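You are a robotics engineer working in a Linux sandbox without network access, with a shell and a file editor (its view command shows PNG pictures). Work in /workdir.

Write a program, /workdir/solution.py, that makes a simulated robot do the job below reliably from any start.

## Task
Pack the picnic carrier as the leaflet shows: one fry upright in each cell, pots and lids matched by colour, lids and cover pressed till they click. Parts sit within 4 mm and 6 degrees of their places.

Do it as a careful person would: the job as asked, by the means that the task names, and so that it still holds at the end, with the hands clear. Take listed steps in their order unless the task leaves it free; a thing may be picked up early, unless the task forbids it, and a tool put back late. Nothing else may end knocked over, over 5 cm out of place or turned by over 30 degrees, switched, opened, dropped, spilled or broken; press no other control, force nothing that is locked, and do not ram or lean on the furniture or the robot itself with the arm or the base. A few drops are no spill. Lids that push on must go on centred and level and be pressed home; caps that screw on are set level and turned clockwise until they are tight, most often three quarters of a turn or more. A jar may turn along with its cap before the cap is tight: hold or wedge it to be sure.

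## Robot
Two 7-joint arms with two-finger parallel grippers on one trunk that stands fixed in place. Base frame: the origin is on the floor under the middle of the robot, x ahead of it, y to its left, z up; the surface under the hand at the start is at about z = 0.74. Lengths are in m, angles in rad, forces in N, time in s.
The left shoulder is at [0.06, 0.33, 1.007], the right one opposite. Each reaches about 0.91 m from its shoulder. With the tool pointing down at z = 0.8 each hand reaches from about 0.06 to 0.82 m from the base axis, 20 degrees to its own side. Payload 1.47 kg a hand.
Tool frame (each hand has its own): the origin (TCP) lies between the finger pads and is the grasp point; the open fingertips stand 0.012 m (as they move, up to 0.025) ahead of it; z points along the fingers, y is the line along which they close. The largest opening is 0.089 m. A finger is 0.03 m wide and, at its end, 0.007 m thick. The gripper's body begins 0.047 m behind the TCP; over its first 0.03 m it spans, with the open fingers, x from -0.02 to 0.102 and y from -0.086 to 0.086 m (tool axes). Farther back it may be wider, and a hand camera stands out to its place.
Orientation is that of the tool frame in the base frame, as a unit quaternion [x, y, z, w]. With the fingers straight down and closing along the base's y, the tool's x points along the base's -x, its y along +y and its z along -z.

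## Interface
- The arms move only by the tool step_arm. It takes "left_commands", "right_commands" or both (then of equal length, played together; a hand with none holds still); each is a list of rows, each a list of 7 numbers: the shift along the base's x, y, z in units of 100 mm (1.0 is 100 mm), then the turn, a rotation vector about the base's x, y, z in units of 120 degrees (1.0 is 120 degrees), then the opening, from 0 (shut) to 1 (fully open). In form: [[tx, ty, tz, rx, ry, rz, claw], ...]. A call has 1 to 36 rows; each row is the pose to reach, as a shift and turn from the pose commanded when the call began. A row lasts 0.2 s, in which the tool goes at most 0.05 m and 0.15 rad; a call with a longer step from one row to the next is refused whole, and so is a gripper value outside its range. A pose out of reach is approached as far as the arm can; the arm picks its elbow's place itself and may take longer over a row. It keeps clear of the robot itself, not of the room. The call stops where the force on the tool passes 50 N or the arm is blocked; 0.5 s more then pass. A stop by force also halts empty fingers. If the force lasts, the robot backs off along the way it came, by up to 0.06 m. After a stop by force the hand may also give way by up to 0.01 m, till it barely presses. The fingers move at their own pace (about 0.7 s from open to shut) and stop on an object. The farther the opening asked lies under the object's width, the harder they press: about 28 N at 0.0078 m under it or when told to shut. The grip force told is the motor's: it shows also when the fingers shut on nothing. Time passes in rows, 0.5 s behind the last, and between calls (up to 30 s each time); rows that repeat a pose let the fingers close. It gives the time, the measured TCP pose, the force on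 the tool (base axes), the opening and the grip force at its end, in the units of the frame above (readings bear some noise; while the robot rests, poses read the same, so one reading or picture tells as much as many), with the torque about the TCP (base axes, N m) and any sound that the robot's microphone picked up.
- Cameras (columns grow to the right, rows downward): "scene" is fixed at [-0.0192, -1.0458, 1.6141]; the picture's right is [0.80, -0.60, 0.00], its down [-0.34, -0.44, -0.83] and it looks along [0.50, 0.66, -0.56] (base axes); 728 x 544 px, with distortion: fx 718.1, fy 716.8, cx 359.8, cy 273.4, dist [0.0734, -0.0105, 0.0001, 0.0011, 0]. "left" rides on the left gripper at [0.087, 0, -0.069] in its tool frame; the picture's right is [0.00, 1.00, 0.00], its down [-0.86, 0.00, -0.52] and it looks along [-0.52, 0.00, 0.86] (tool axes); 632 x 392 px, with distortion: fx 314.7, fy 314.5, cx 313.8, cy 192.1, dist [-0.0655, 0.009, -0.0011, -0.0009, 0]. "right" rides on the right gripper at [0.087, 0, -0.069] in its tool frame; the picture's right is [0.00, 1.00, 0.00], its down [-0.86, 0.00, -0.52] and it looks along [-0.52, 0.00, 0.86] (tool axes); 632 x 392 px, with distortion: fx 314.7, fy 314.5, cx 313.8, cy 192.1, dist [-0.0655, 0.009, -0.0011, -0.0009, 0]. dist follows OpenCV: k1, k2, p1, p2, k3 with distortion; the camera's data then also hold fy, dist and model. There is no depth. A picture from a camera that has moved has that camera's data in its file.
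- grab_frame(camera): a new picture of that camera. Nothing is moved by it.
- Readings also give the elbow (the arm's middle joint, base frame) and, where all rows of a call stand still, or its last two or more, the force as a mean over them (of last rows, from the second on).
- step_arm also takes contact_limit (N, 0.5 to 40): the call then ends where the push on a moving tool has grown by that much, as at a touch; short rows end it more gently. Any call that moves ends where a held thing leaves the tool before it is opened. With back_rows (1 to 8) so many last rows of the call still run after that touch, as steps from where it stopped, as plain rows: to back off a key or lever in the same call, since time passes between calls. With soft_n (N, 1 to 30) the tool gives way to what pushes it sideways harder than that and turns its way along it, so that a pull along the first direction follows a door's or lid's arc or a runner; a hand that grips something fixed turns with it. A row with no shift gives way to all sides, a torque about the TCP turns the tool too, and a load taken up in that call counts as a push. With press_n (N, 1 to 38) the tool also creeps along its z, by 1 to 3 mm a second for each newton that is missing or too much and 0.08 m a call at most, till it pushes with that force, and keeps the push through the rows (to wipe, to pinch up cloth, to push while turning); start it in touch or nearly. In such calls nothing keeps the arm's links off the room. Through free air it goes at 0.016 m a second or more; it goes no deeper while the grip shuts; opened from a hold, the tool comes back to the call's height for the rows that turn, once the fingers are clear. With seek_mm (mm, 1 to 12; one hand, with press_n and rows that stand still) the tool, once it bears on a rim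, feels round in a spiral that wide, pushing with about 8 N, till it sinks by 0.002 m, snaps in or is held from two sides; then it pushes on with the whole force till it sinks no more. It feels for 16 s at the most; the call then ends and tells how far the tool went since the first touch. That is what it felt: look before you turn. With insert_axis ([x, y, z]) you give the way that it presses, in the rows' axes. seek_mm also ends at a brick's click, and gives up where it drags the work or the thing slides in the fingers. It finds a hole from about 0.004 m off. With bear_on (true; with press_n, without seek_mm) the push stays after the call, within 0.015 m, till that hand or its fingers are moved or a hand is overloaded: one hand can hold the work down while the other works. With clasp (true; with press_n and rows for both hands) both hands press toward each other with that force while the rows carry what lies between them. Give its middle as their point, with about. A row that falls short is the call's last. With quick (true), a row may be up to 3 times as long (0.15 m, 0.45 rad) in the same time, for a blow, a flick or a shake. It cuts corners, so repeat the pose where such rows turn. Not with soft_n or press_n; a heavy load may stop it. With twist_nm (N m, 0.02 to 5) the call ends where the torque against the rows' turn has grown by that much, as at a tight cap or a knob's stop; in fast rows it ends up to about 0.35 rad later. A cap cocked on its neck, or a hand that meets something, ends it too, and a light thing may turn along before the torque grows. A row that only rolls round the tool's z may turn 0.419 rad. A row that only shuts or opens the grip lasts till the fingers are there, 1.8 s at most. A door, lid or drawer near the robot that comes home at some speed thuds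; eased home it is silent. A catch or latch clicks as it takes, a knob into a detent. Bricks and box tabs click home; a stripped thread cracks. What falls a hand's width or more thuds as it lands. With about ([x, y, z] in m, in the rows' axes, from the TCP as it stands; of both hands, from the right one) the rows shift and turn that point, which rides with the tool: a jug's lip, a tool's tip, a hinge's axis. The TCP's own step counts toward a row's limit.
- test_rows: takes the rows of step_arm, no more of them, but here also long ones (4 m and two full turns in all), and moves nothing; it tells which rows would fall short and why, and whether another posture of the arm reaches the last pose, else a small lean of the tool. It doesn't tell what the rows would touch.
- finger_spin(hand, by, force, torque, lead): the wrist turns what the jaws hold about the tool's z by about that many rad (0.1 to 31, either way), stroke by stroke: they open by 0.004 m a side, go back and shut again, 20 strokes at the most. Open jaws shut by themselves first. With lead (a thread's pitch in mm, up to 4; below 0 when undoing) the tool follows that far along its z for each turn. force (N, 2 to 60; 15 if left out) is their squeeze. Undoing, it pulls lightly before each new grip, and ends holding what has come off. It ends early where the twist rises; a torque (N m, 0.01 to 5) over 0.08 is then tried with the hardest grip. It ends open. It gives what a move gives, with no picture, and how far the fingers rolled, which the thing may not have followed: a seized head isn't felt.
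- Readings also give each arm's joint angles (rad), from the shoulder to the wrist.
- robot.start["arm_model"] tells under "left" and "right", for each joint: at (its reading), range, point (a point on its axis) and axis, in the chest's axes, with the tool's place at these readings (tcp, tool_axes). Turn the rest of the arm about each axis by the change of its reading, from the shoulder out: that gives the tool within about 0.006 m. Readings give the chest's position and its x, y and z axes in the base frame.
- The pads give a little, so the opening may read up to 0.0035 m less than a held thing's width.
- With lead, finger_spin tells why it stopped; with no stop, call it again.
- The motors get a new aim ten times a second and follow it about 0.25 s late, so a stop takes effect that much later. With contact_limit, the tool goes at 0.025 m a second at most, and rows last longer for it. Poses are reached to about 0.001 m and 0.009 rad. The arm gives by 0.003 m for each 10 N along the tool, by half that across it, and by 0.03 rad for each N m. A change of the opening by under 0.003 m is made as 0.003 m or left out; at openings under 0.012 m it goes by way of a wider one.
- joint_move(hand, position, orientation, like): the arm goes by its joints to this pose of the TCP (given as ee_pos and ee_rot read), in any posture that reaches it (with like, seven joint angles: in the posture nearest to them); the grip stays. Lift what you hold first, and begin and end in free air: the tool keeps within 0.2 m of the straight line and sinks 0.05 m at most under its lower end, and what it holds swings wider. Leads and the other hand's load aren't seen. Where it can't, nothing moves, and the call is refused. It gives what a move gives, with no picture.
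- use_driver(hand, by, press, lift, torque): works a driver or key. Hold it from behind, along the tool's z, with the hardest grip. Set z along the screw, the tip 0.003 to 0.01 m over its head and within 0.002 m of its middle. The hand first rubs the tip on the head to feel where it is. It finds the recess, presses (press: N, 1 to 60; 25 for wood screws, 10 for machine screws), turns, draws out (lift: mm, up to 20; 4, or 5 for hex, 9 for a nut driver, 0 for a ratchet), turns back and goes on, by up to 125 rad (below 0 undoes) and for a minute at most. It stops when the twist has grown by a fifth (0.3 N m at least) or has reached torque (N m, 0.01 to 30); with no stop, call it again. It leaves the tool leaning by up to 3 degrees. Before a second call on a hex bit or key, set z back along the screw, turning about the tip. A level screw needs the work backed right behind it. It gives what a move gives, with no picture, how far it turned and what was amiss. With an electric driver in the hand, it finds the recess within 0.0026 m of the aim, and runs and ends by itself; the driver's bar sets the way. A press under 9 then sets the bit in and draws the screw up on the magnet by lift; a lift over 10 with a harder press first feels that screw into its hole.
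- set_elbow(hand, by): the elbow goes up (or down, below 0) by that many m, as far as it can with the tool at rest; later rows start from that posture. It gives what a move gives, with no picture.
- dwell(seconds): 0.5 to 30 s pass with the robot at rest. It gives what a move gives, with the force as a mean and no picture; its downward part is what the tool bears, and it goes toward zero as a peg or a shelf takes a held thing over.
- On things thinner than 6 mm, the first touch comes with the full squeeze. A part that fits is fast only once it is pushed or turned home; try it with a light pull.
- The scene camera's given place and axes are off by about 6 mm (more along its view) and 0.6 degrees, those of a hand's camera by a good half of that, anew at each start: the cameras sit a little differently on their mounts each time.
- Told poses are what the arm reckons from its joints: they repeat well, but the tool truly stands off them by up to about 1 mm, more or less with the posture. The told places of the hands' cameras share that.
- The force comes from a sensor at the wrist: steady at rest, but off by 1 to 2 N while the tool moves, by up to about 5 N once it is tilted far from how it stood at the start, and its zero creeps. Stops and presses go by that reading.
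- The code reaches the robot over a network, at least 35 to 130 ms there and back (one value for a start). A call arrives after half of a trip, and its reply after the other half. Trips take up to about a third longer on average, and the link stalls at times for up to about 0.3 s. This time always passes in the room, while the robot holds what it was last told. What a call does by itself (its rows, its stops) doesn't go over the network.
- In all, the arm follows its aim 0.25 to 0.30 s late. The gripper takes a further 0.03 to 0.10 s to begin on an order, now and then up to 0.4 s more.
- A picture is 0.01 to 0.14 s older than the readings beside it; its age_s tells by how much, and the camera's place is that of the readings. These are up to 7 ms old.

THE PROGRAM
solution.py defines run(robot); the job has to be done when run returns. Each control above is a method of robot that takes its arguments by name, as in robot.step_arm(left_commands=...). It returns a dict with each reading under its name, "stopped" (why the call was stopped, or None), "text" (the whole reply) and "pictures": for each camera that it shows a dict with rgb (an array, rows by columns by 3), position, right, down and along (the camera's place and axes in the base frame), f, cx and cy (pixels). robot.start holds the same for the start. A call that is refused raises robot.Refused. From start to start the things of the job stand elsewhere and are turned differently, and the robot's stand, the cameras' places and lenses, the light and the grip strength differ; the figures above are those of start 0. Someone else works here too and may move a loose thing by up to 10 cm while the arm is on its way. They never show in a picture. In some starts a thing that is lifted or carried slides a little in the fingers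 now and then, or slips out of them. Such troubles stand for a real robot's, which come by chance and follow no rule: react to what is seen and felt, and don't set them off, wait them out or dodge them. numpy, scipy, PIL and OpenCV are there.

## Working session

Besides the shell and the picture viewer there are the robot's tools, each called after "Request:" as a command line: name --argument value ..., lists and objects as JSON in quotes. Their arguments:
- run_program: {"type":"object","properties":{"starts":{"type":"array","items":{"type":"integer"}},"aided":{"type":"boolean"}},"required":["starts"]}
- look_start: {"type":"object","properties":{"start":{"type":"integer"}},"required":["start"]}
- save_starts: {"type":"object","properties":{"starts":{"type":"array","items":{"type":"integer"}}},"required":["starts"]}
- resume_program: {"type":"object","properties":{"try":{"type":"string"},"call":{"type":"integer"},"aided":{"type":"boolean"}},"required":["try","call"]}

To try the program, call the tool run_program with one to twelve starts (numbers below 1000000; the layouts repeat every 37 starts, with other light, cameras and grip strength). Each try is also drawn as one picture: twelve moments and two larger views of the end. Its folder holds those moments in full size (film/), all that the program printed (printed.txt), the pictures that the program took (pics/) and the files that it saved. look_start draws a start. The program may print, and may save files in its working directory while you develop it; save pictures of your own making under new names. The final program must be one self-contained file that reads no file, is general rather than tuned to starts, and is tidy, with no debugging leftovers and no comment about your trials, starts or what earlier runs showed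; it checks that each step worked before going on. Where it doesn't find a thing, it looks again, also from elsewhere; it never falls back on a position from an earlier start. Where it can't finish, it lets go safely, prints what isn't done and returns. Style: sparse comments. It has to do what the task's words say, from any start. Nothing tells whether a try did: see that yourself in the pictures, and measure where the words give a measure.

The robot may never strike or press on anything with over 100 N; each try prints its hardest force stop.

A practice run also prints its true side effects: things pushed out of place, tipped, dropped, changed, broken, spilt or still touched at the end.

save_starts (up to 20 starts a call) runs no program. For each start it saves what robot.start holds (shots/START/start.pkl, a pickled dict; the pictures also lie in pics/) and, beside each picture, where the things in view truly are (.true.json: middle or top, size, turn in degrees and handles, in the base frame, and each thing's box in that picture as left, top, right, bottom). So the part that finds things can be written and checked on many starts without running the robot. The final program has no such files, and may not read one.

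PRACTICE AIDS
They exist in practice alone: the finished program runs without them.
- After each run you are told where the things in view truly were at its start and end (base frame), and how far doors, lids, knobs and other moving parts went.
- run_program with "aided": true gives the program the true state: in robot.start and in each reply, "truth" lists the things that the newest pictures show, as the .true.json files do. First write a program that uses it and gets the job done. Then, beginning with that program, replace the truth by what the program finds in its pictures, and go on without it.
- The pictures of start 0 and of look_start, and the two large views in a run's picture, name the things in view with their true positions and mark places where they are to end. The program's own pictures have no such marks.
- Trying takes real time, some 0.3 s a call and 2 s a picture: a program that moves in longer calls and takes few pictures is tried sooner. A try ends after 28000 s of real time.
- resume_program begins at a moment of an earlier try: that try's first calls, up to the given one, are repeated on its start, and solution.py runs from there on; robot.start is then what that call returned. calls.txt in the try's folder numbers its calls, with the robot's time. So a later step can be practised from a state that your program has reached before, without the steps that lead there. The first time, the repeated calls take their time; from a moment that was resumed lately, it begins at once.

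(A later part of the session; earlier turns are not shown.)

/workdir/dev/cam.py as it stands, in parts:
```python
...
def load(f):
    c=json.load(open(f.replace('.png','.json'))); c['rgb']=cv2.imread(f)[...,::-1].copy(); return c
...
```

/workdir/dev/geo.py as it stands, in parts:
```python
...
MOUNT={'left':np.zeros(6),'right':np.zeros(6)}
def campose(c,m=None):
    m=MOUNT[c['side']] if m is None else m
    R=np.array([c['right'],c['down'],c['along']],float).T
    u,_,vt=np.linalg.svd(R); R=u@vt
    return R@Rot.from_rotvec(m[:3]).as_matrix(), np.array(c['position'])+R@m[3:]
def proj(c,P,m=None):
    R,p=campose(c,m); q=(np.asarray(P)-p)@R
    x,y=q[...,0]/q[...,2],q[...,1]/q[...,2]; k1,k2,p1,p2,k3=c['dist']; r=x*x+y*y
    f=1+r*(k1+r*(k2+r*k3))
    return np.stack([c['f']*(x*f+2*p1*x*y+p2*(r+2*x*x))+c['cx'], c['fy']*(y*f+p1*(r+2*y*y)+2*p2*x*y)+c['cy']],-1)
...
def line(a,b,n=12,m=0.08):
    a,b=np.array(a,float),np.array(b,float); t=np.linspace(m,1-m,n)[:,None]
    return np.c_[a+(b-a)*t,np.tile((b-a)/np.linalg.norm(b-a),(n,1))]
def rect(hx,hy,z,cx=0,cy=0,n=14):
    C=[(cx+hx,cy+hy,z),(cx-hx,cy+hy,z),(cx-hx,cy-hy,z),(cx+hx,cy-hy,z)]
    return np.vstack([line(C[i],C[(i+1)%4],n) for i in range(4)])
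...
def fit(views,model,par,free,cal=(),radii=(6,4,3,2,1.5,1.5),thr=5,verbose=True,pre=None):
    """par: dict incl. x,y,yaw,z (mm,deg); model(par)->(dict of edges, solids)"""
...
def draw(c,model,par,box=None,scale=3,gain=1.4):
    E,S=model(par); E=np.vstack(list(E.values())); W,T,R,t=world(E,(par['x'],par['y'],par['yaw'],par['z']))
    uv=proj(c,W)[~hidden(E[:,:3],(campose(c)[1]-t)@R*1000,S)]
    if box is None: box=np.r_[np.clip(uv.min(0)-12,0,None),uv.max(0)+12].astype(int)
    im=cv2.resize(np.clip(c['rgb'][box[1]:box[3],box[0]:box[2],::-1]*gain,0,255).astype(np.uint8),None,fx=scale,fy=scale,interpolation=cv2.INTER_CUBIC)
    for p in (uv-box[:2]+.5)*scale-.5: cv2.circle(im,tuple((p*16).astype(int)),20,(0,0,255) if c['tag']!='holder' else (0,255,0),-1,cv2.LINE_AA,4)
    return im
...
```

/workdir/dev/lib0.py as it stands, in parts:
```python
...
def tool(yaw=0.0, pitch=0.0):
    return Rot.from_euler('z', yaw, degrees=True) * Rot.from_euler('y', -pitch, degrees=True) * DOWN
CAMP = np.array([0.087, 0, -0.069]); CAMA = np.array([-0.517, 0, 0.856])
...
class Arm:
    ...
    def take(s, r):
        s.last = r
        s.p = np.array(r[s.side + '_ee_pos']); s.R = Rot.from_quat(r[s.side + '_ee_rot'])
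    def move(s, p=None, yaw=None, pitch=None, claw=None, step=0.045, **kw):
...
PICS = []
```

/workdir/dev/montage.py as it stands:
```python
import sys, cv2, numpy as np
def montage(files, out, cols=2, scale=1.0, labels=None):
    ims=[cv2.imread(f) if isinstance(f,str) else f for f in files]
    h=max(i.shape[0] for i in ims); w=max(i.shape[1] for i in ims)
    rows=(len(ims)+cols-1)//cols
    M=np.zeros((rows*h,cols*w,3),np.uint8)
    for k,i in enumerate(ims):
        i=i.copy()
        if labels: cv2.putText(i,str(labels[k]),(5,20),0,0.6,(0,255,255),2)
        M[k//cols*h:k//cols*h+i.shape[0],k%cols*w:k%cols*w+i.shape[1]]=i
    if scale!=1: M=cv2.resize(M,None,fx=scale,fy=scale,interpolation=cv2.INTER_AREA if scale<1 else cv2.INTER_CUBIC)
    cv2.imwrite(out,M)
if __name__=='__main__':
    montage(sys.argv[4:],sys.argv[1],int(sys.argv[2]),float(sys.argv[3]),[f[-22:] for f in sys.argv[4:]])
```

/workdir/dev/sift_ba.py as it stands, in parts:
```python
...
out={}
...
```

View /workdir/tmp/m1.png

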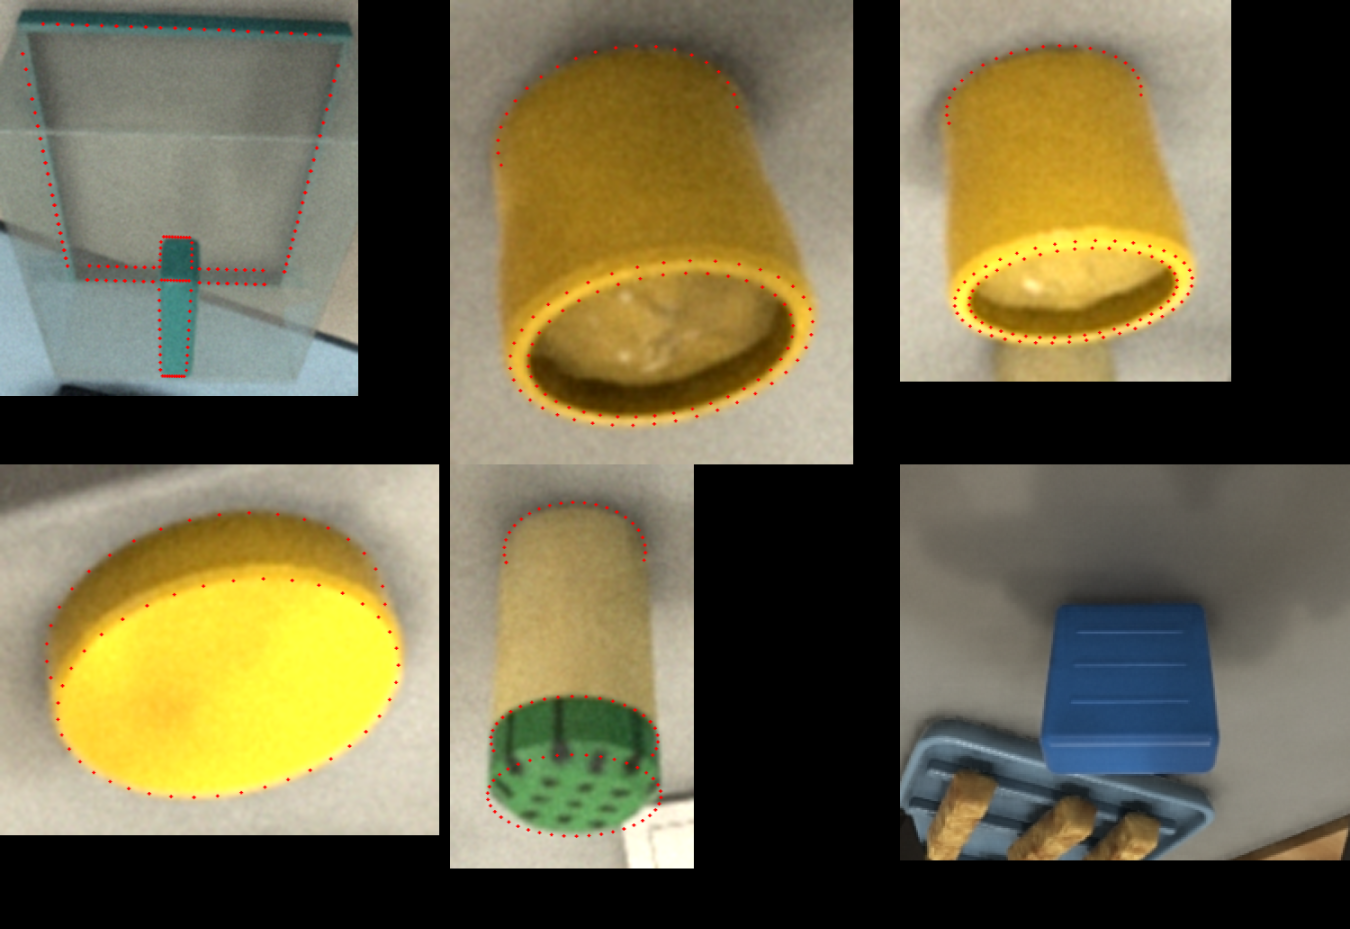

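```bash
cd /workdir
cat > dev/m_rest4.py <<'E'
import sys; sys.path.insert(0,'dev')
from geo import *
from montage import montage
P=pickle.load(open('dev/close0.pkl','rb'))
MOUNT.update(pickle.load(open('tmp/mount0.pkl','rb')))
def mc(p):
    E={'handle':rect(p['ax'],p['ay'],p['az'],n=10),'hfoot':rect(p['ax'],p['ay'],p['h'],n=10)}
    E['hv']=np.vstack([line((a*p['ax'],b*p['ay'],85),(a*p['ax'],b*p['ay'],100),5) for a in(-1,1) for b in(-1,1)])
    E['bo']=np.vstack([rect(p['bx'],p['bx']-19,0,n=20),rect(p['bx'],p['bx']-19,p['bz'],n=20)])
    E['bi']=np.vstack([rect(p['ix'],p['ix']-19,0,n=20),rect(p['ix'],p['ix']-19,p['bz'],n=20)])
    E['top']=rect(p['hx'],p['hx']-19,p['ht'],n=20)
    S=[('b',(-p['ax'],-p['ay'],p['h']),(p['ax'],p['ay'],p['az']))]
    b,i=p['bx'],p['ix']
    for s in(-1,1): S+=[('b',(min(s*b,s*i),19-b,0),(max(s*b,s*i),b-19,p['bz'])),('b',(-b,min(s*(b-19),s*(i-19)),0),(b,max(s*(b-19),s*(i-19)),p['bz']))]
    return E,S
V=[P[i] for i in (9,10,11,12,13,15,18,23,24)]
par=dict(x=751.07,y=-367.5,yaw=-62.09,z=741.6,h=82,bx=90.5,bz=11.5,ix=86.5,ax=37.5,ay=7.5,az=104,hx=88.7,ht=81.6)
fit(V,mc,par,[k for k in par if k!='z'],radii=(2,2,1.5,1.5),thr=3)
montage([draw(P[i],mc,par,scale=1.9) for i in (10,11,13)],'tmp/m1.png',3)
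# pot profile from silhouettes
for i,(x,y) in[(19,(537.57,-119.25)),(18,(537.57,-119.25))]:
    c=P[i]; eye=campose(c)[1]; out=[]
    for z in range(6,42,3):
        C=np.array([x,y,741.6+z])/1000; d=(C-eye)[:2]; D=np.linalg.norm(d); d/=D; rr=[]
        for s in(-1,1):
            n=s*np.array([-d[1],d[0]]); rs=np.arange(17,26,.1)/1000
            Q=np.c_[C[:2]+np.outer(rs,n*np.sqrt(1-(.021/D)**2)-d*.021/D),np.full(len(rs),C[2])]
            uv=proj(c,Q); f=c['rgb'].astype(float); v=map_coordinates(f[...,0]-f[...,2],uv.T[::-1],order=3)
            rr.append(rs[np.argmax(v<(v[:5].mean()+v[-5:].mean())/2)]*1000)
        out.append((z,round(float(np.mean(rr)),1)))
    print(out)
E
python3 dev/m_rest4.py | grep -v np.str
```

```text
{'x': 751.22, 'y': -367.64, 'yaw': -62.06, 'h': 82.94, 'bx': 89.12, 'bz': 11.46, 'ix': 85.99, 'ax': 38.36, 'ay': 7.32, 'az': 104.3, 'hx': 88.73, 'ht': 81.69}
mad/view [0.38, 0.32, 0.36, 0.37, 0.48, 0.28, 0.3, 0.36, 0.42]
[(6, 20.0), (9, 20.0), (12, 20.2), (15, 20.0), (18, 20.3), (21, 20.6), (24, 21.0), (27, 21.3), (30, 21.4), (33, 21.2), (36, 21.4), (39, 22.1)]
[(6, 20.0), (9, 20.0), (12, 20.0), (15, 20.0), (18, 20.1), (21, 20.4), (24, 20.8), (27, 21.2), (30, 21.4), (33, 21.3), (36, 21.2), (39, 21.9)]
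```

View /workdir/tmp/m1.png

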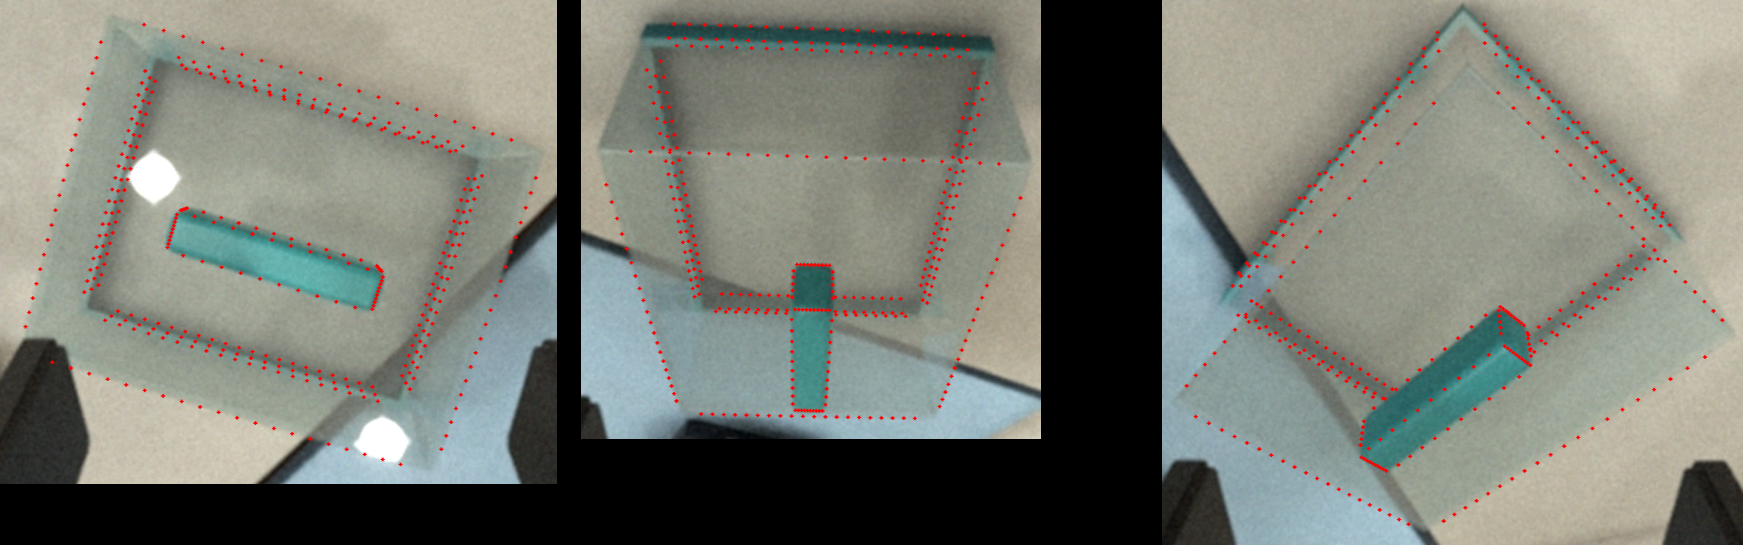

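```bash
cd /workdir
cat dev/lib0.py > solution.py; cat >> solution.py <<'E'

def run(robot):
    R = Arm(robot, 'right'); L = Arm(robot, 'left')
    R.move([0.40, -0.2, 1.0], -10, 0)
    L.move([0.66, 0.05, 0.95], 0, 0)
    def snap(tag):
        r = robot.dwell(seconds=0.5)
        c = R.snap(tag); c['otcp'] = np.array(r['left_ee_pos']); c['oquat'] = r['left_ee_rot']; c['open'] = r['left_opening']
        print(tag, c['open'], r['left_gripper_force'])
    T = tool(0, 50)
    for d, zc, ops in [(0.2, 0.99, [1, 0.55, 0.25, 0.0]), (0.28, 1.05, [1])]:
        R.move(np.array([0.66, 0.05, zc]) - T.apply(CAMA) * d - T.apply(CAMP), 0, 50) if 0 else None
    R.move([0.42, -0.05, 1.0], 0, 50)
    L.move(yaw=180)
    for d, zc, ops in [(0.2, 0.985, [1, 0.55, 0.25, 0.0]), (0.3, 1.05, [1])]:
        R.move(np.array([0.66, 0.05, zc]) - T.apply(CAMA) * d - T.apply(CAMP), 0, 50)
        for o in ops:
            L.move(claw=o); snap('front')
    L.move(yaw=90)
    for d, zc, ops in [(0.3, 1.05, [1, 0]), (0.22, 0.985, [0.25])]:
        R.move(np.array([0.66, 0.05, zc]) - T.apply(CAMA) * d - T.apply(CAMP), 0, 50)
        for o in ops:
            L.move(claw=o); snap('side')
    R.move([0.40, -0.25, 1.0], -10, 0)
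    L.move([0.6, 0.25, 0.95], 20, 0)
    for o in [1, 0.8, 0.55, 0.4, 0.25, 0.1, 0]:
        L.move(claw=o); r = robot.dwell(seconds=0.5); c = L.snap('own'); c['open'] = r['left_opening']
    pickle.dump(PICS, open('grip.pkl', 'wb'))
E
```

```text
(no output)
```

Request:
run_program --starts '[0]' --aided true

```text
start 0: the program ran to its end; ended at 63 s after 57 calls; force stops 0; side effects: none; picture: runs/007_start0/film.png
truly, at the start (base frame, m): carrier base middle [0.651, 0.017, 0.754], turned 90.0 degrees; mayonnaise pot middle [0.499, -0.277, 0.761], turned -90.0 degrees; horseradish pot middle [0.567, -0.292, 0.761], turned -140.0 degrees; mustard pot middle [0.537, -0.12, 0.761], turned -112.0 degrees; ice pack middle [0.475, 0.304, 0.771], turned 134.0 degrees; parmesan shaker middle [0.659, -0.137, 0.773], turned 143.0 degrees; fry holder middle [0.492, 0.139, 0.765], turned 144.0 degrees; long divider middle [0.728, 0.172, 0.771], turned -104.0 degrees; short divider middle [0.69, 0.182, 0.771], turned -104.0 degrees; short divider middle [0.651, 0.191, 0.771], turned -104.0 degrees; zucchini fry middle [0.6, 0.409, 0.762], turned -72.0 degrees; zucchini fry middle [0.611, 0.369, 0.762], turned -79.0 degrees; zucchini fry middle [0.623, 0.32, 0.762], turned -73.0 degrees; zucchini fry middle [0.704, 0.44, 0.762], turned -77.0 degrees; zucchini fry middle [0.716, 0.391, 0.762], turned -71.0 degrees; zucchini fry middle [0.727, 0.349, 0.762], turned -75.0 degrees
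truly, at the end (base frame, m): carrier base middle [0.651, 0.017, 0.754], turned 90.0 degrees; mayonnaise pot middle [0.499, -0.277, 0.761], turned -90.0 degrees; horseradish pot middle [0.567, -0.292, 0.761], turned -140.0 degrees; mustard pot middle [0.537, -0.12, 0.761], turned -112.0 degrees; ice pack middle [0.475, 0.304, 0.771], turned 134.0 degrees; parmesan shaker middle [0.659, -0.137, 0.773], turned 143.0 degrees; fry holder middle [0.492, 0.139, 0.765], turned 144.0 degrees; long divider middle [0.728, 0.172, 0.771], turned -104.0 degrees; short divider middle [0.69, 0.182, 0.771], turned -104.0 degrees; short divider middle [0.651, 0.191, 0.771], turned -104.0 degrees; zucchini fry middle [0.6, 0.409, 0.762], turned -72.0 degrees; zucchini fry middle [0.611, 0.369, 0.762], turned -79.0 degrees; zucchini fry middle [0.623, 0.32, 0.762], turned -73.0 degrees; zucchini fry middle [0.704, 0.44, 0.762], turned -77.0 degrees; zucchini fry middle [0.716, 0.391, 0.762], turned -71.0 degrees; zucchini fry middle [0.727, 0.349, 0.762], turned -75.0 degrees
front 0.0889 0.0
front 0.0488 0.0
front 0.0218 0.1
front 0.0 22.7
front 0.0889 0.0
side 0.0889 0.1
side 0.0 19.6
side 0.0218 0.1
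```

```bash
cd /workdir; cp runs/007_start0/grip.pkl dev/; cat > dev/m_grip.py <<'E'
import sys; sys.path.insert(0,'dev')
from geo import *
from montage import montage
P=pickle.load(open('dev/grip.pkl','rb'))
MOUNT.update(pickle.load(open('tmp/mount0.pkl','rb')))
def pl(c,ax,off,u0,u1,z0,z1,res,grid=20,gain=2.2):
    U,Z=np.meshgrid(np.arange(u0,u1,res),np.arange(z0,z1,res)); Q=np.zeros((U.size,3)); Q[:,ax]=U.ravel(); Q[:,2]=Z.ravel(); Q[:,1-ax]=off
    uv=proj(c,Rot.from_quat(c['oquat']).apply(Q/1000)+c['otcp']+[0,0,0.0012]).astype(np.float32)
    im=cv2.remap(c['rgb'][...,::-1].astype(np.float32),uv[:,0].reshape(U.shape),uv[:,1].reshape(U.shape),cv2.INTER_CUBIC)
    im=(255*np.clip(im/255,0,1)**0.55).astype(np.uint8)
    for u in range(int(np.ceil(u0/grid))*grid,u1,grid):
        cv2.putText(im,str(u),(int((u-u0)/res)-10,12),0,0.4,(0,0,255),1)
        for z in range(int(np.ceil(z0/grid))*grid,z1,grid):
            cv2.drawMarker(im,(int((u-u0)/res),int((z-z0)/res)),(0,0,255),cv2.MARKER_CROSS,5); cv2.putText(im,str(z),(0,int((z-z0)/res)+4),0,0.4,(0,0,255),1)
    return im
a=[pl(P[i],1,-12,-90,90,-90,35,0.33,10 if 0 else 20) for i in range(4)]
montage(a,'tmp/m1.png',2)
b=[pl(P[4],1,0,-120,120,-260,40,0.55),pl(P[5],0,0,-90,150,-260,40,0.55),pl(P[6],0,0,-90,150,-260,40,0.55)]
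montage(b,'tmp/m2.png',3)
E
python3 dev/m_grip.py
```

```text
(no output)
```

View /workdir/tmp/m1.png

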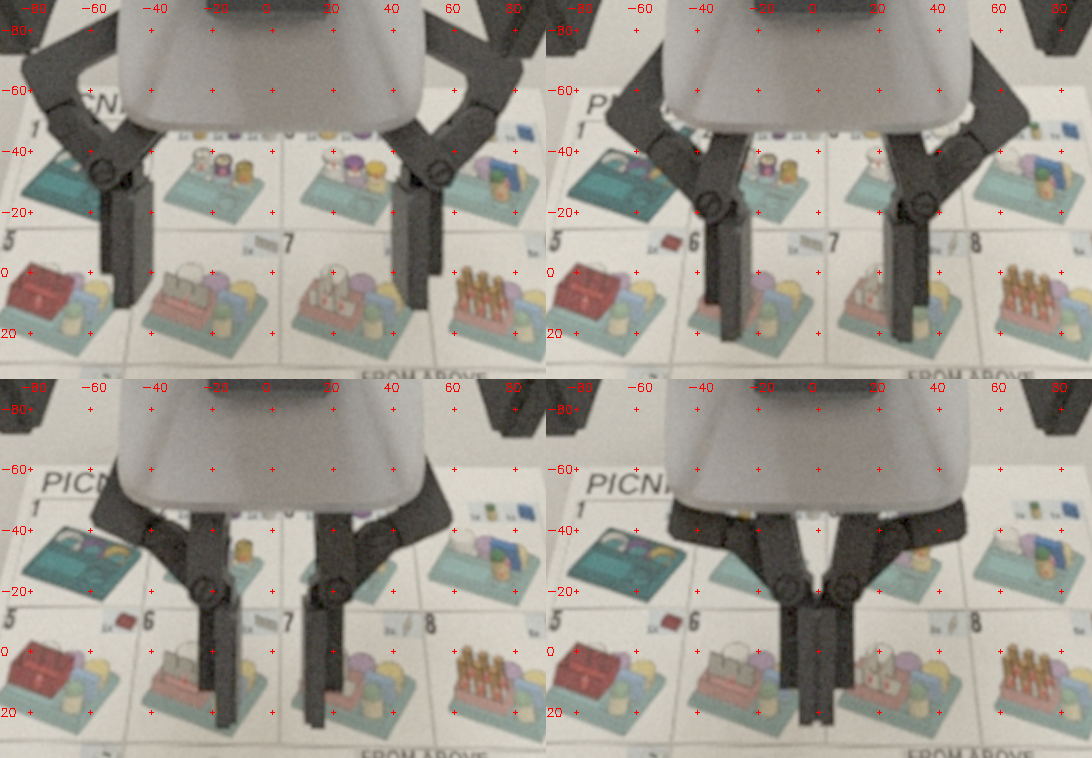

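View /workdir/tmp/m2.png

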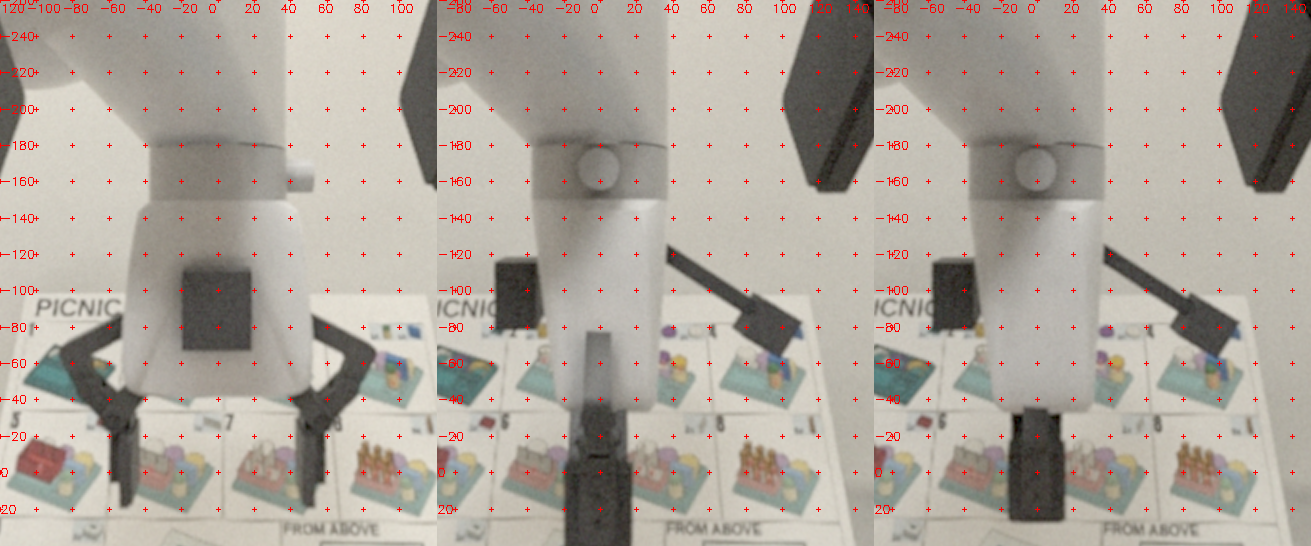

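```bash
cd /workdir
cat > dev/m_leftbase.py <<'E'
import sys; sys.path.insert(0,'dev')
from m_base import *
MOUNT.update(pickle.load(open('tmp/mount0.pkl','rb')))
par.update(z=740.4,x=651,y=17,yaw=90,pz=25.5)
fit([P[i] for i in (48,49,33,37,38,39,35)],m1,par,['x','y','yaw','z'],radii=(3,2,2,1.5,1.5))
E
python3 dev/m_leftbase.py | head -2
cat dev/lib0.py > dev/exp_common.py; cat >> dev/exp_common.py <<'E'

def tipz(w): return np.interp(w, [0, .022, .049, .07, .089], [.0245, .025, .023, .0185, .012])
def info(a, r, tag):
    s = a.side
    extra = [l for l in r['text'].split('\n') if not l.startswith(('left', 'right', 'chest', 'clock'))]
    print(tag, 'p', (np.array(r[s + '_ee_pos']) * 1000).round(1), 'F', r[s + '_wrist_force'], 'T', r[s + '_wrist_torque'], 'open', r[s + '_opening'], r[s + '_gripper_force'], extra)
def fine(a, p, w=None, n=1, tag='', **kw):
    if w is not None: a.claw = w / 0.0889
    d = np.array(p) - a.p; rv = (tool(a.yaw, a.pitch) * a.R.inv()).as_rotvec() / np.radians(120)
    n = max(n, int(np.ceil(np.linalg.norm(d) / 0.03)))
    rows = [list(d * k / n * 10) + list(rv * k / n) + [a.claw] for k in range(1, n + 1)]
    r = a.robot.step_arm(**{a.side + '_commands': rows + rows[-1:] * 2}, **kw); a.take(r)
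    if tag: info(a, r, tag + ' err ' + str(((a.p - p) * 1000).round(1)))
    return r
def grip(a, w, tag=''):
    a.claw = w / 0.0889
    r = a.robot.step_arm(**{a.side + '_commands': [[0] * 6 + [a.claw]] * 2}); a.take(r); info(a, r, tag)
def local(B, x, y):
    t = np.radians(B[2]); return np.array([B[0] + x * np.cos(t) - y * np.sin(t), B[1] + x * np.sin(t) + y * np.cos(t)]) / 1000
def show(a, names):
    c = a.snap()
    print('   truth', [(t['name'], t['centre'], t['yaw'], t['tilt']) for t in c['truth'] if any(n in t['name'] for n in names)])
def carry(a, src, z0, yaw0, w, opn, dst, z1, yaw1, name, lim=5, squeeze=0.005, hover=0.025, rel=0.006):
    a.move([*a.p[:2], 0.89]); a.move([*src, 0.89], yaw0, 0, claw=opn / 0.0889)
    fine(a, [*src, z0 + 0.04]); fine(a, [*src, z0], tag='at ' + name)
    grip(a, max(0, w - squeeze), 'grip'); a.snap()
    a.move([*src, 0.89]); a.move([*dst, 0.89], yaw1)
    fine(a, [*dst, z1 + hover]); fine(a, [*dst, z1 + hover], tag='hover'); a.snap()
    fine(a, [*dst, z1 - 0.003], n=8, tag='down', contact_limit=lim)
E
cat dev/exp_common.py > solution.py; cat >> solution.py <<'E'

def run(robot):
    R = Arm(robot, 'right'); L = Arm(robot, 'left')
    L.move([0.45, 0.45, 1.0], 40)
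    B = (651.97, 18.36, 89.5); Z = 0.7416
    R.move([0.45, -0.15, 0.95], -20)
    for src, x, name, y0 in [((0.5376, -0.1193), 55, 'mustard', -70), ((0.5681, -0.2912), 0, 'horse', -90)]:
        z = Z + 0.026 + tipz(0.043)
        carry(R, src, z, y0, 0.043, 0.06, local(B, x, 37), z + 0.006, -90.5, name)
        grip(R, 0.052, 'release'); R.move([*R.p[:2], 0.87]); show(R, [name, 'base'])
    for src, x, name in [((0.4139, -0.2738), 55, 'yellow'), ((0.4854, -0.199), 0, 'purple')]:
        z = Z + 0.002 + tipz(0.05)
        carry(R, src, z, -90, 0.05, 0.064, local(B, x, 37), z + 0.038, -90.5, name, lim=3, squeeze=0.008)
        if x == 55:
            for k in range(10):
                r = fine(R, R.p - [0, 0, 0.004], n=2, tag='press', contact_limit=6)
                if r['right_wrist_force'][2] > 28: break
            grip(R, 0.06, 'release')
        else:
            grip(R, 0.06, 'release'); R.move([*R.p[:2], 0.84]); R.snap(); grip(R, 0.012)
            fine(R, [*local(B, x, 37), Z + 0.06 + 0.025]); fine(R, [*local(B, x, 37), Z + 0.045 + 0.025], n=6, tag='touch', contact_limit=3)
            for f in (6, 10, 15, 20, 25, 30):
                r = robot.step_arm(right_commands=[[0] * 6 + [R.claw]] * 6, press_n=f); R.take(r); info(R, r, 'press_n %d' % f)
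        R.move([*R.p[:2], 0.87]); show(R, [name, 'base'])
    z = Z + 0.046 + tipz(0.034)
    carry(R, (0.6599, -0.1358), z, -40, 0.034, 0.05, local(B, 53.6, -40.6), z + 0.006, -180, 'shaker', hover=0.03) if 0 else None
    pickle.dump(PICS, open('exp.pkl', 'wb'))
E
```

```text
{'x': 650.39, 'y': 16.85, 'yaw': 89.48, 'z': 740.64}
mad/view [0.58, 0.32, 0.32, 0.2, 0.26, 0.16, 0.18]
```

Request:
run_program --starts '[0]' --aided true

```text
start 0: the program ran to its end; ended at 120 s after 83 calls; force stops 0; side effects: none; picture: runs/008_start0/film.png
truly, at the start (base frame, m): carrier base middle [0.651, 0.017, 0.754], turned 90.0 degrees; mayonnaise pot middle [0.499, -0.277, 0.761], turned -90.0 degrees; horseradish pot middle [0.567, -0.292, 0.761], turned -140.0 degrees; mustard pot middle [0.537, -0.12, 0.761], turned -112.0 degrees; ice pack middle [0.475, 0.304, 0.771], turned 134.0 degrees; parmesan shaker middle [0.659, -0.137, 0.773], turned 143.0 degrees; fry holder middle [0.492, 0.139, 0.765], turned 144.0 degrees; long divider middle [0.728, 0.172, 0.771], turned -104.0 degrees; short divider middle [0.69, 0.182, 0.771], turned -104.0 degrees; short divider middle [0.651, 0.191, 0.771], turned -104.0 degrees; zucchini fry middle [0.6, 0.409, 0.762], turned -72.0 degrees; zucchini fry middle [0.611, 0.369, 0.762], turned -79.0 degrees; zucchini fry middle [0.623, 0.32, 0.762], turned -73.0 degrees; zucchini fry middle [0.704, 0.44, 0.762], turned -77.0 degrees; zucchini fry middle [0.716, 0.391, 0.762], turned -71.0 degrees; zucchini fry middle [0.727, 0.349, 0.762], turned -75.0 degrees
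truly, at the end (base frame, m): carrier base middle [0.654, 0.019, 0.754], turned 89.0 degrees; mayonnaise pot middle [0.499, -0.277, 0.761], turned -90.0 degrees; horseradish pot middle [0.616, 0.019, 0.767], turned -141.0 degrees; mustard pot middle [0.592, -0.098, 0.761], turned -83.0 degrees; ice pack middle [0.475, 0.304, 0.771], turned 134.0 degrees; parmesan shaker middle [0.659, -0.137, 0.773], turned 143.0 degrees; fry holder middle [0.492, 0.139, 0.765], turned 144.0 degrees; long divider middle [0.728, 0.172, 0.771], turned -104.0 degrees; short divider middle [0.69, 0.182, 0.771], turned -104.0 degrees; short divider middle [0.651, 0.191, 0.771], turned -104.0 degrees; zucchini fry middle [0.6, 0.409, 0.762], turned -72.0 degrees; zucchini fry middle [0.611, 0.369, 0.762], turned -79.0 degrees; zucchini fry middle [0.623, 0.32, 0.762], turned -73.0 degrees; zucchini fry middle [0.704, 0.44, 0.762], turned -77.0 degrees; zucchini fry middle [0.716, 0.391, 0.762], turned -71.0 degrees; zucchini fry middle [0.727, 0.349, 0.762], turned -75.0 degrees
ol got"]
press err [-0.1  0.1  3.3] p [617.5  75.4 789.9] F [-2.6, -1.0, 7.0] T [-0.11, 0.18, 0.03] open 0.0507 28.1 []
press err [0.9 0.3 4. ] p [618.4  75.7 789.9] F [-4.2, -2.7, 11.3] T [-0.09, 0.29, 0.01] open 0.0507 27.9 []
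press err [0.8 0.7 3.9] p [619.2  76.4 789.8] F [-4.9, -2.9, 15.8] T [-0.15, 0.32, 0.03] open 0.0507 27.6 []
release p [619.1  76.1 790.9] F [-0.3, 0.1, -0.2] T [-0.02, -0.05, 0.01] open 0.0597 0.0 []
short right [0.619 0.076 0.87 ] -90.5 0 0.0136 0.006 None slack 0.024 [0.866, 0.969, -0.466, 0.974, 0.393, 1.279, -1.094]
   truth [('carrier base', [0.653, 0.018, 0.754], 89.0, 0)]
at purple err [ 0.2 -0.1  0. ] p [ 485.6 -199.1  766.4] F [-0.1, 0.1, -0.1] T [-0.02, -0.02, 0.01] open 0.0636 0.0 []
grip p [ 485.5 -199.1  766.4] F [-0.1, 0.1, -0.2] T [-0.02, -0.02, 0.0] open 0.0503 27.3 []
hover err [-0.2  0.7 -1. ] p [614.8  19.4 828.4] F [-0.2, -0.1, -0.5] T [0.02, -0.03, 0.0] open 0.0503 27.5 []
down err [0.  0.2 5.9] p [615.   18.9 807.3] F [-0.2, 0.2, 0.7] T [0.0, -0.04, 0.0] open 0.0503 27.8 ["stopped in row 8 (right hand): the force on the tool changed by as much as was asked; the commanded pose now lies on the row's line, as far along as the tool got"]
release p [614.3  18.4 807.3] F [-0.4, 0.3, -0.3] T [-0.05, -0.05, 0.0] open 0.0597 0.1 []
 p [614.3  18.2 839.5] F [-0.3, 0.3, -0.4] T [-0.04, -0.04, 0.01] open 0.0125 0.0 []
touch err [0.8 0.3 6.3] p [615.8  19.  817.9] F [-0.4, 0.0, 0.4] T [0.0, -0.05, 0.01] open 0.0125 0.0 ["stopped in row 6 (right hand): the force on the tool changed by as much as was asked; the commanded pose now lies on the row's line, as far along as the tool got"]
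press_n 6 p [616.1  19.  817.6] F [-0.3, -0.5, 5.9] T [0.01, -0.07, 0.0] open 0.0125 0.1 []
press_n 10 p [616.6  19.5 817.5] F [-1.9, -1.3, 10.1] T [-0.06, 0.01, 0.0] open 0.0125 0.1 []
press_n 15 p [617.   19.6 817.3] F [-3.7, -1.9, 15.5] T [-0.1, 0.06, 0.0] open 0.0129 0.8 []
press_n 20 p [617.3  19.9 815.9] F [-5.7, -3.0, 20.1] T [-0.14, 0.2, 0.0] open 0.0129 1.4 ['heard: snap']
press_n 25 p [617.5  19.9 815.8] F [-7.0, -3.6, 25.1] T [-0.13, 0.28, -0.01] open 0.0133 2.7 []
press_n 30 p [618.   20.1 816. ] F [-8.2, -5.0, 29.7] T [-0.19, 0.35, -0.02] open 0.0133 3.0 []
short right [0.618 0.02  0.87 ] -90.5 0 0.0235 0.01 stopped in row 2 (right hand): the held thing left the tool; the commanded pose is now the measured one slack 0.056 [0.876, 0.822, -0.483, 1.271, 0.379, 1.147, -1.19]
   truth [('carrier base', [0.654, 0.019, 0.754], 89.0, 0)]
```

```bash
cd /workdir; cut -c1-260 runs/008_start0/printed.txt | head -32; python3 - <<'E'
import sys,pickle; sys.path.insert(0,'dev')
from montage import montage
P=pickle.load(open('runs/008_start0/exp.pkl','rb'))
montage([c['rgb'][...,::-1] for c in P],'tmp/m1.png',4,0.7,list(range(len(P))))
E
```

```text
at mustard err [-0.1  0.1  0.5] p [ 537.5 -119.2  791.5] F [-0.2, -0.2, 0.0] T [0.02, -0.02, 0.0] open 0.0601 0.0 []
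grip p [ 537.5 -119.2  791.6] F [-0.1, -0.1, 0.0] T [0.0, -0.02, -0.01] open 0.0437 16.3 []
short right [ 0.538 -0.119  0.89 ] -70 0 0.0005 0.004 stopped in row 3 (right hand): the held thing left the tool; the commanded pose is now the measured one slack 0.184 [0.942, 0.297, -0.571, 1.948, 0.194, 0.953, -1.644]
hover err [-0.2  0.   0.4] p [615.3  73.7 822.4] F [-0.2, 0.0, -0.2] T [-0.01, -0.03, 0.0] open 0.0374 0.1 []
down err [ 0.2  0.3 -0. ] p [615.7  74.  794. ] F [-0.3, -0.1, 0.1] T [0.02, -0.05, 0.0] open 0.0374 0.1 []
release p [615.7  73.9 794. ] F [-0.3, -0.2, 0.2] T [0.04, -0.04, 0.01] open 0.0515 0.1 []
   truth [('carrier base', [0.651, 0.017, 0.754], 90.0, 0), ('mustard pot', [0.592, -0.098, 0.761], -83.0, 87)]
at horse err [ 0.3 -0.3  0.5] p [ 568.4 -291.5  791.5] F [0.1, 0.1, 0.1] T [-0.02, 0.02, 0.0] open 0.0597 0.0 []
grip p [ 568.4 -291.6  791.5] F [-0.2, 0.2, 0.1] T [-0.03, -0.02, 0.0] open 0.0433 16.6 []
hover err [0.5 0.3 0.1] p [615.5  19.  822.1] F [-0.2, 0.1, -0.7] T [-0.01, -0.04, 0.0] open 0.0433 16.5 []
down err [-0.2 -0.5  3.6] p [614.8  18.2 797.6] F [0.0, 0.2, 0.2] T [-0.01, -0.04, 0.0] open 0.0433 17.3 ["stopped in row 9 (right hand): the force on the tool changed by as much as was asked; the commanded pose now lies on the row's line, as far along as the 
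release p [614.8  18.2 797.6] F [-0.1, 0.3, 0.0] T [-0.03, -0.02, 0.0] open 0.0526 0.0 []
   truth [('carrier base', [0.652, 0.017, 0.754], 90.0, 0), ('horseradish pot', [0.615, 0.018, 0.767], -141.0, 0)]
at yellow err [-0.7 -0.1 -0.6] p [ 413.2 -273.9  765.8] F [0.1, -0.1, -0.4] T [0.01, 0.02, 0.0] open 0.0636 0.1 []
grip p [ 413.2 -273.9  765.9] F [0.0, -0.1, -0.3] T [0.01, 0.0, 0.0] open 0.0503 26.9 []
hover err [-0.3  0.1 -0.5] p [615.2  73.8 828.9] F [-0.1, 0.0, -0.3] T [0.01, -0.01, 0.01] open 0.0503 27.7 []
down err [-0.3  0.   0.1] p [615.2  73.7 801.5] F [-0.2, 0.0, -0.3] T [0.01, -0.03, 0.0] open 0.0503 27.8 []
press err [0.2 0.1 0.7] p [615.4  73.8 798.2] F [-0.4, 0.2, -0.2] T [-0.02, -0.06, 0.0] open 0.0503 27.9 []
press err [-0.1 -0.1 -0.3] p [615.3  73.7 793.9] F [-0.2, 0.2, -0.2] T [-0.03, -0.03, 0.0] open 0.0503 27.3 []
press err [ 0.7 -0.1  1.7] p [616.   73.6 791.6] F [-0.9, -0.4, 2.7] T [-0.06, -0.13, -0.02] open 0.0503 27.8 []
press err [1.3 0.7 4.1] p [617.3  74.3 791.7] F [-2.1, -1.5, 7.4] T [-0.07, -0.22, -0.04] open 0.0503 27.7 []
press err [0.  0.4 3. ] p [617.3  74.7 790.7] F [-2.5, -1.7, 10.9] T [-0.09, -0.16, -0.01] open 0.0507 27.8 []
press err [0.3 0.4 3.5] p [617.6  75.1 790.2] F [-2.7, -1.6, 14.3] T [-0.1, -0.04, 0.06] open 0.0507 28.1 []
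press err [0.  0.2 4.4] p [617.6  75.3 790.6] F [-0.8, -0.1, 1.4] T [-0.06, 0.01, 0.01] open 0.0507 27.6 ["stopped in row 4 (right hand): the force on the tool changed by as much as was asked; the commanded pose now lies on the row's line, as far along as the 
press err [-0.1  0.1  3.3] p [617.5  75.4 789.9] F [-2.6, -1.0, 7.0] T [-0.11, 0.18, 0.03] open 0.0507 28.1 []
press err [0.9 0.3 4. ] p [618.4  75.7 789.9] F [-4.2, -2.7, 11.3] T [-0.09, 0.29, 0.01] open 0.0507 27.9 []
press err [0.8 0.7 3.9] p [619.2  76.4 789.8] F [-4.9, -2.9, 15.8] T [-0.15, 0.32, 0.03] open 0.0507 27.6 []
release p [619.1  76.1 790.9] F [-0.3, 0.1, -0.2] T [-0.02, -0.05, 0.01] open 0.0597 0.0 []
short right [0.619 0.076 0.87 ] -90.5 0 0.0136 0.006 None slack 0.024 [0.866, 0.969, -0.466, 0.974, 0.393, 1.279, -1.094]
   truth [('carrier base', [0.653, 0.018, 0.754], 89.0, 0)]
at purple err [ 0.2 -0.1  0. ] p [ 485.6 -199.1  766.4] F [-0.1, 0.1, -0.1] T [-0.02, -0.02, 0.01] open 0.0636 0.0 []
grip p [ 485.5 -199.1  766.4] F [-0.1, 0.1, -0.2] T [-0.02, -0.02, 0.0] open 0.0503 27.3 []
```

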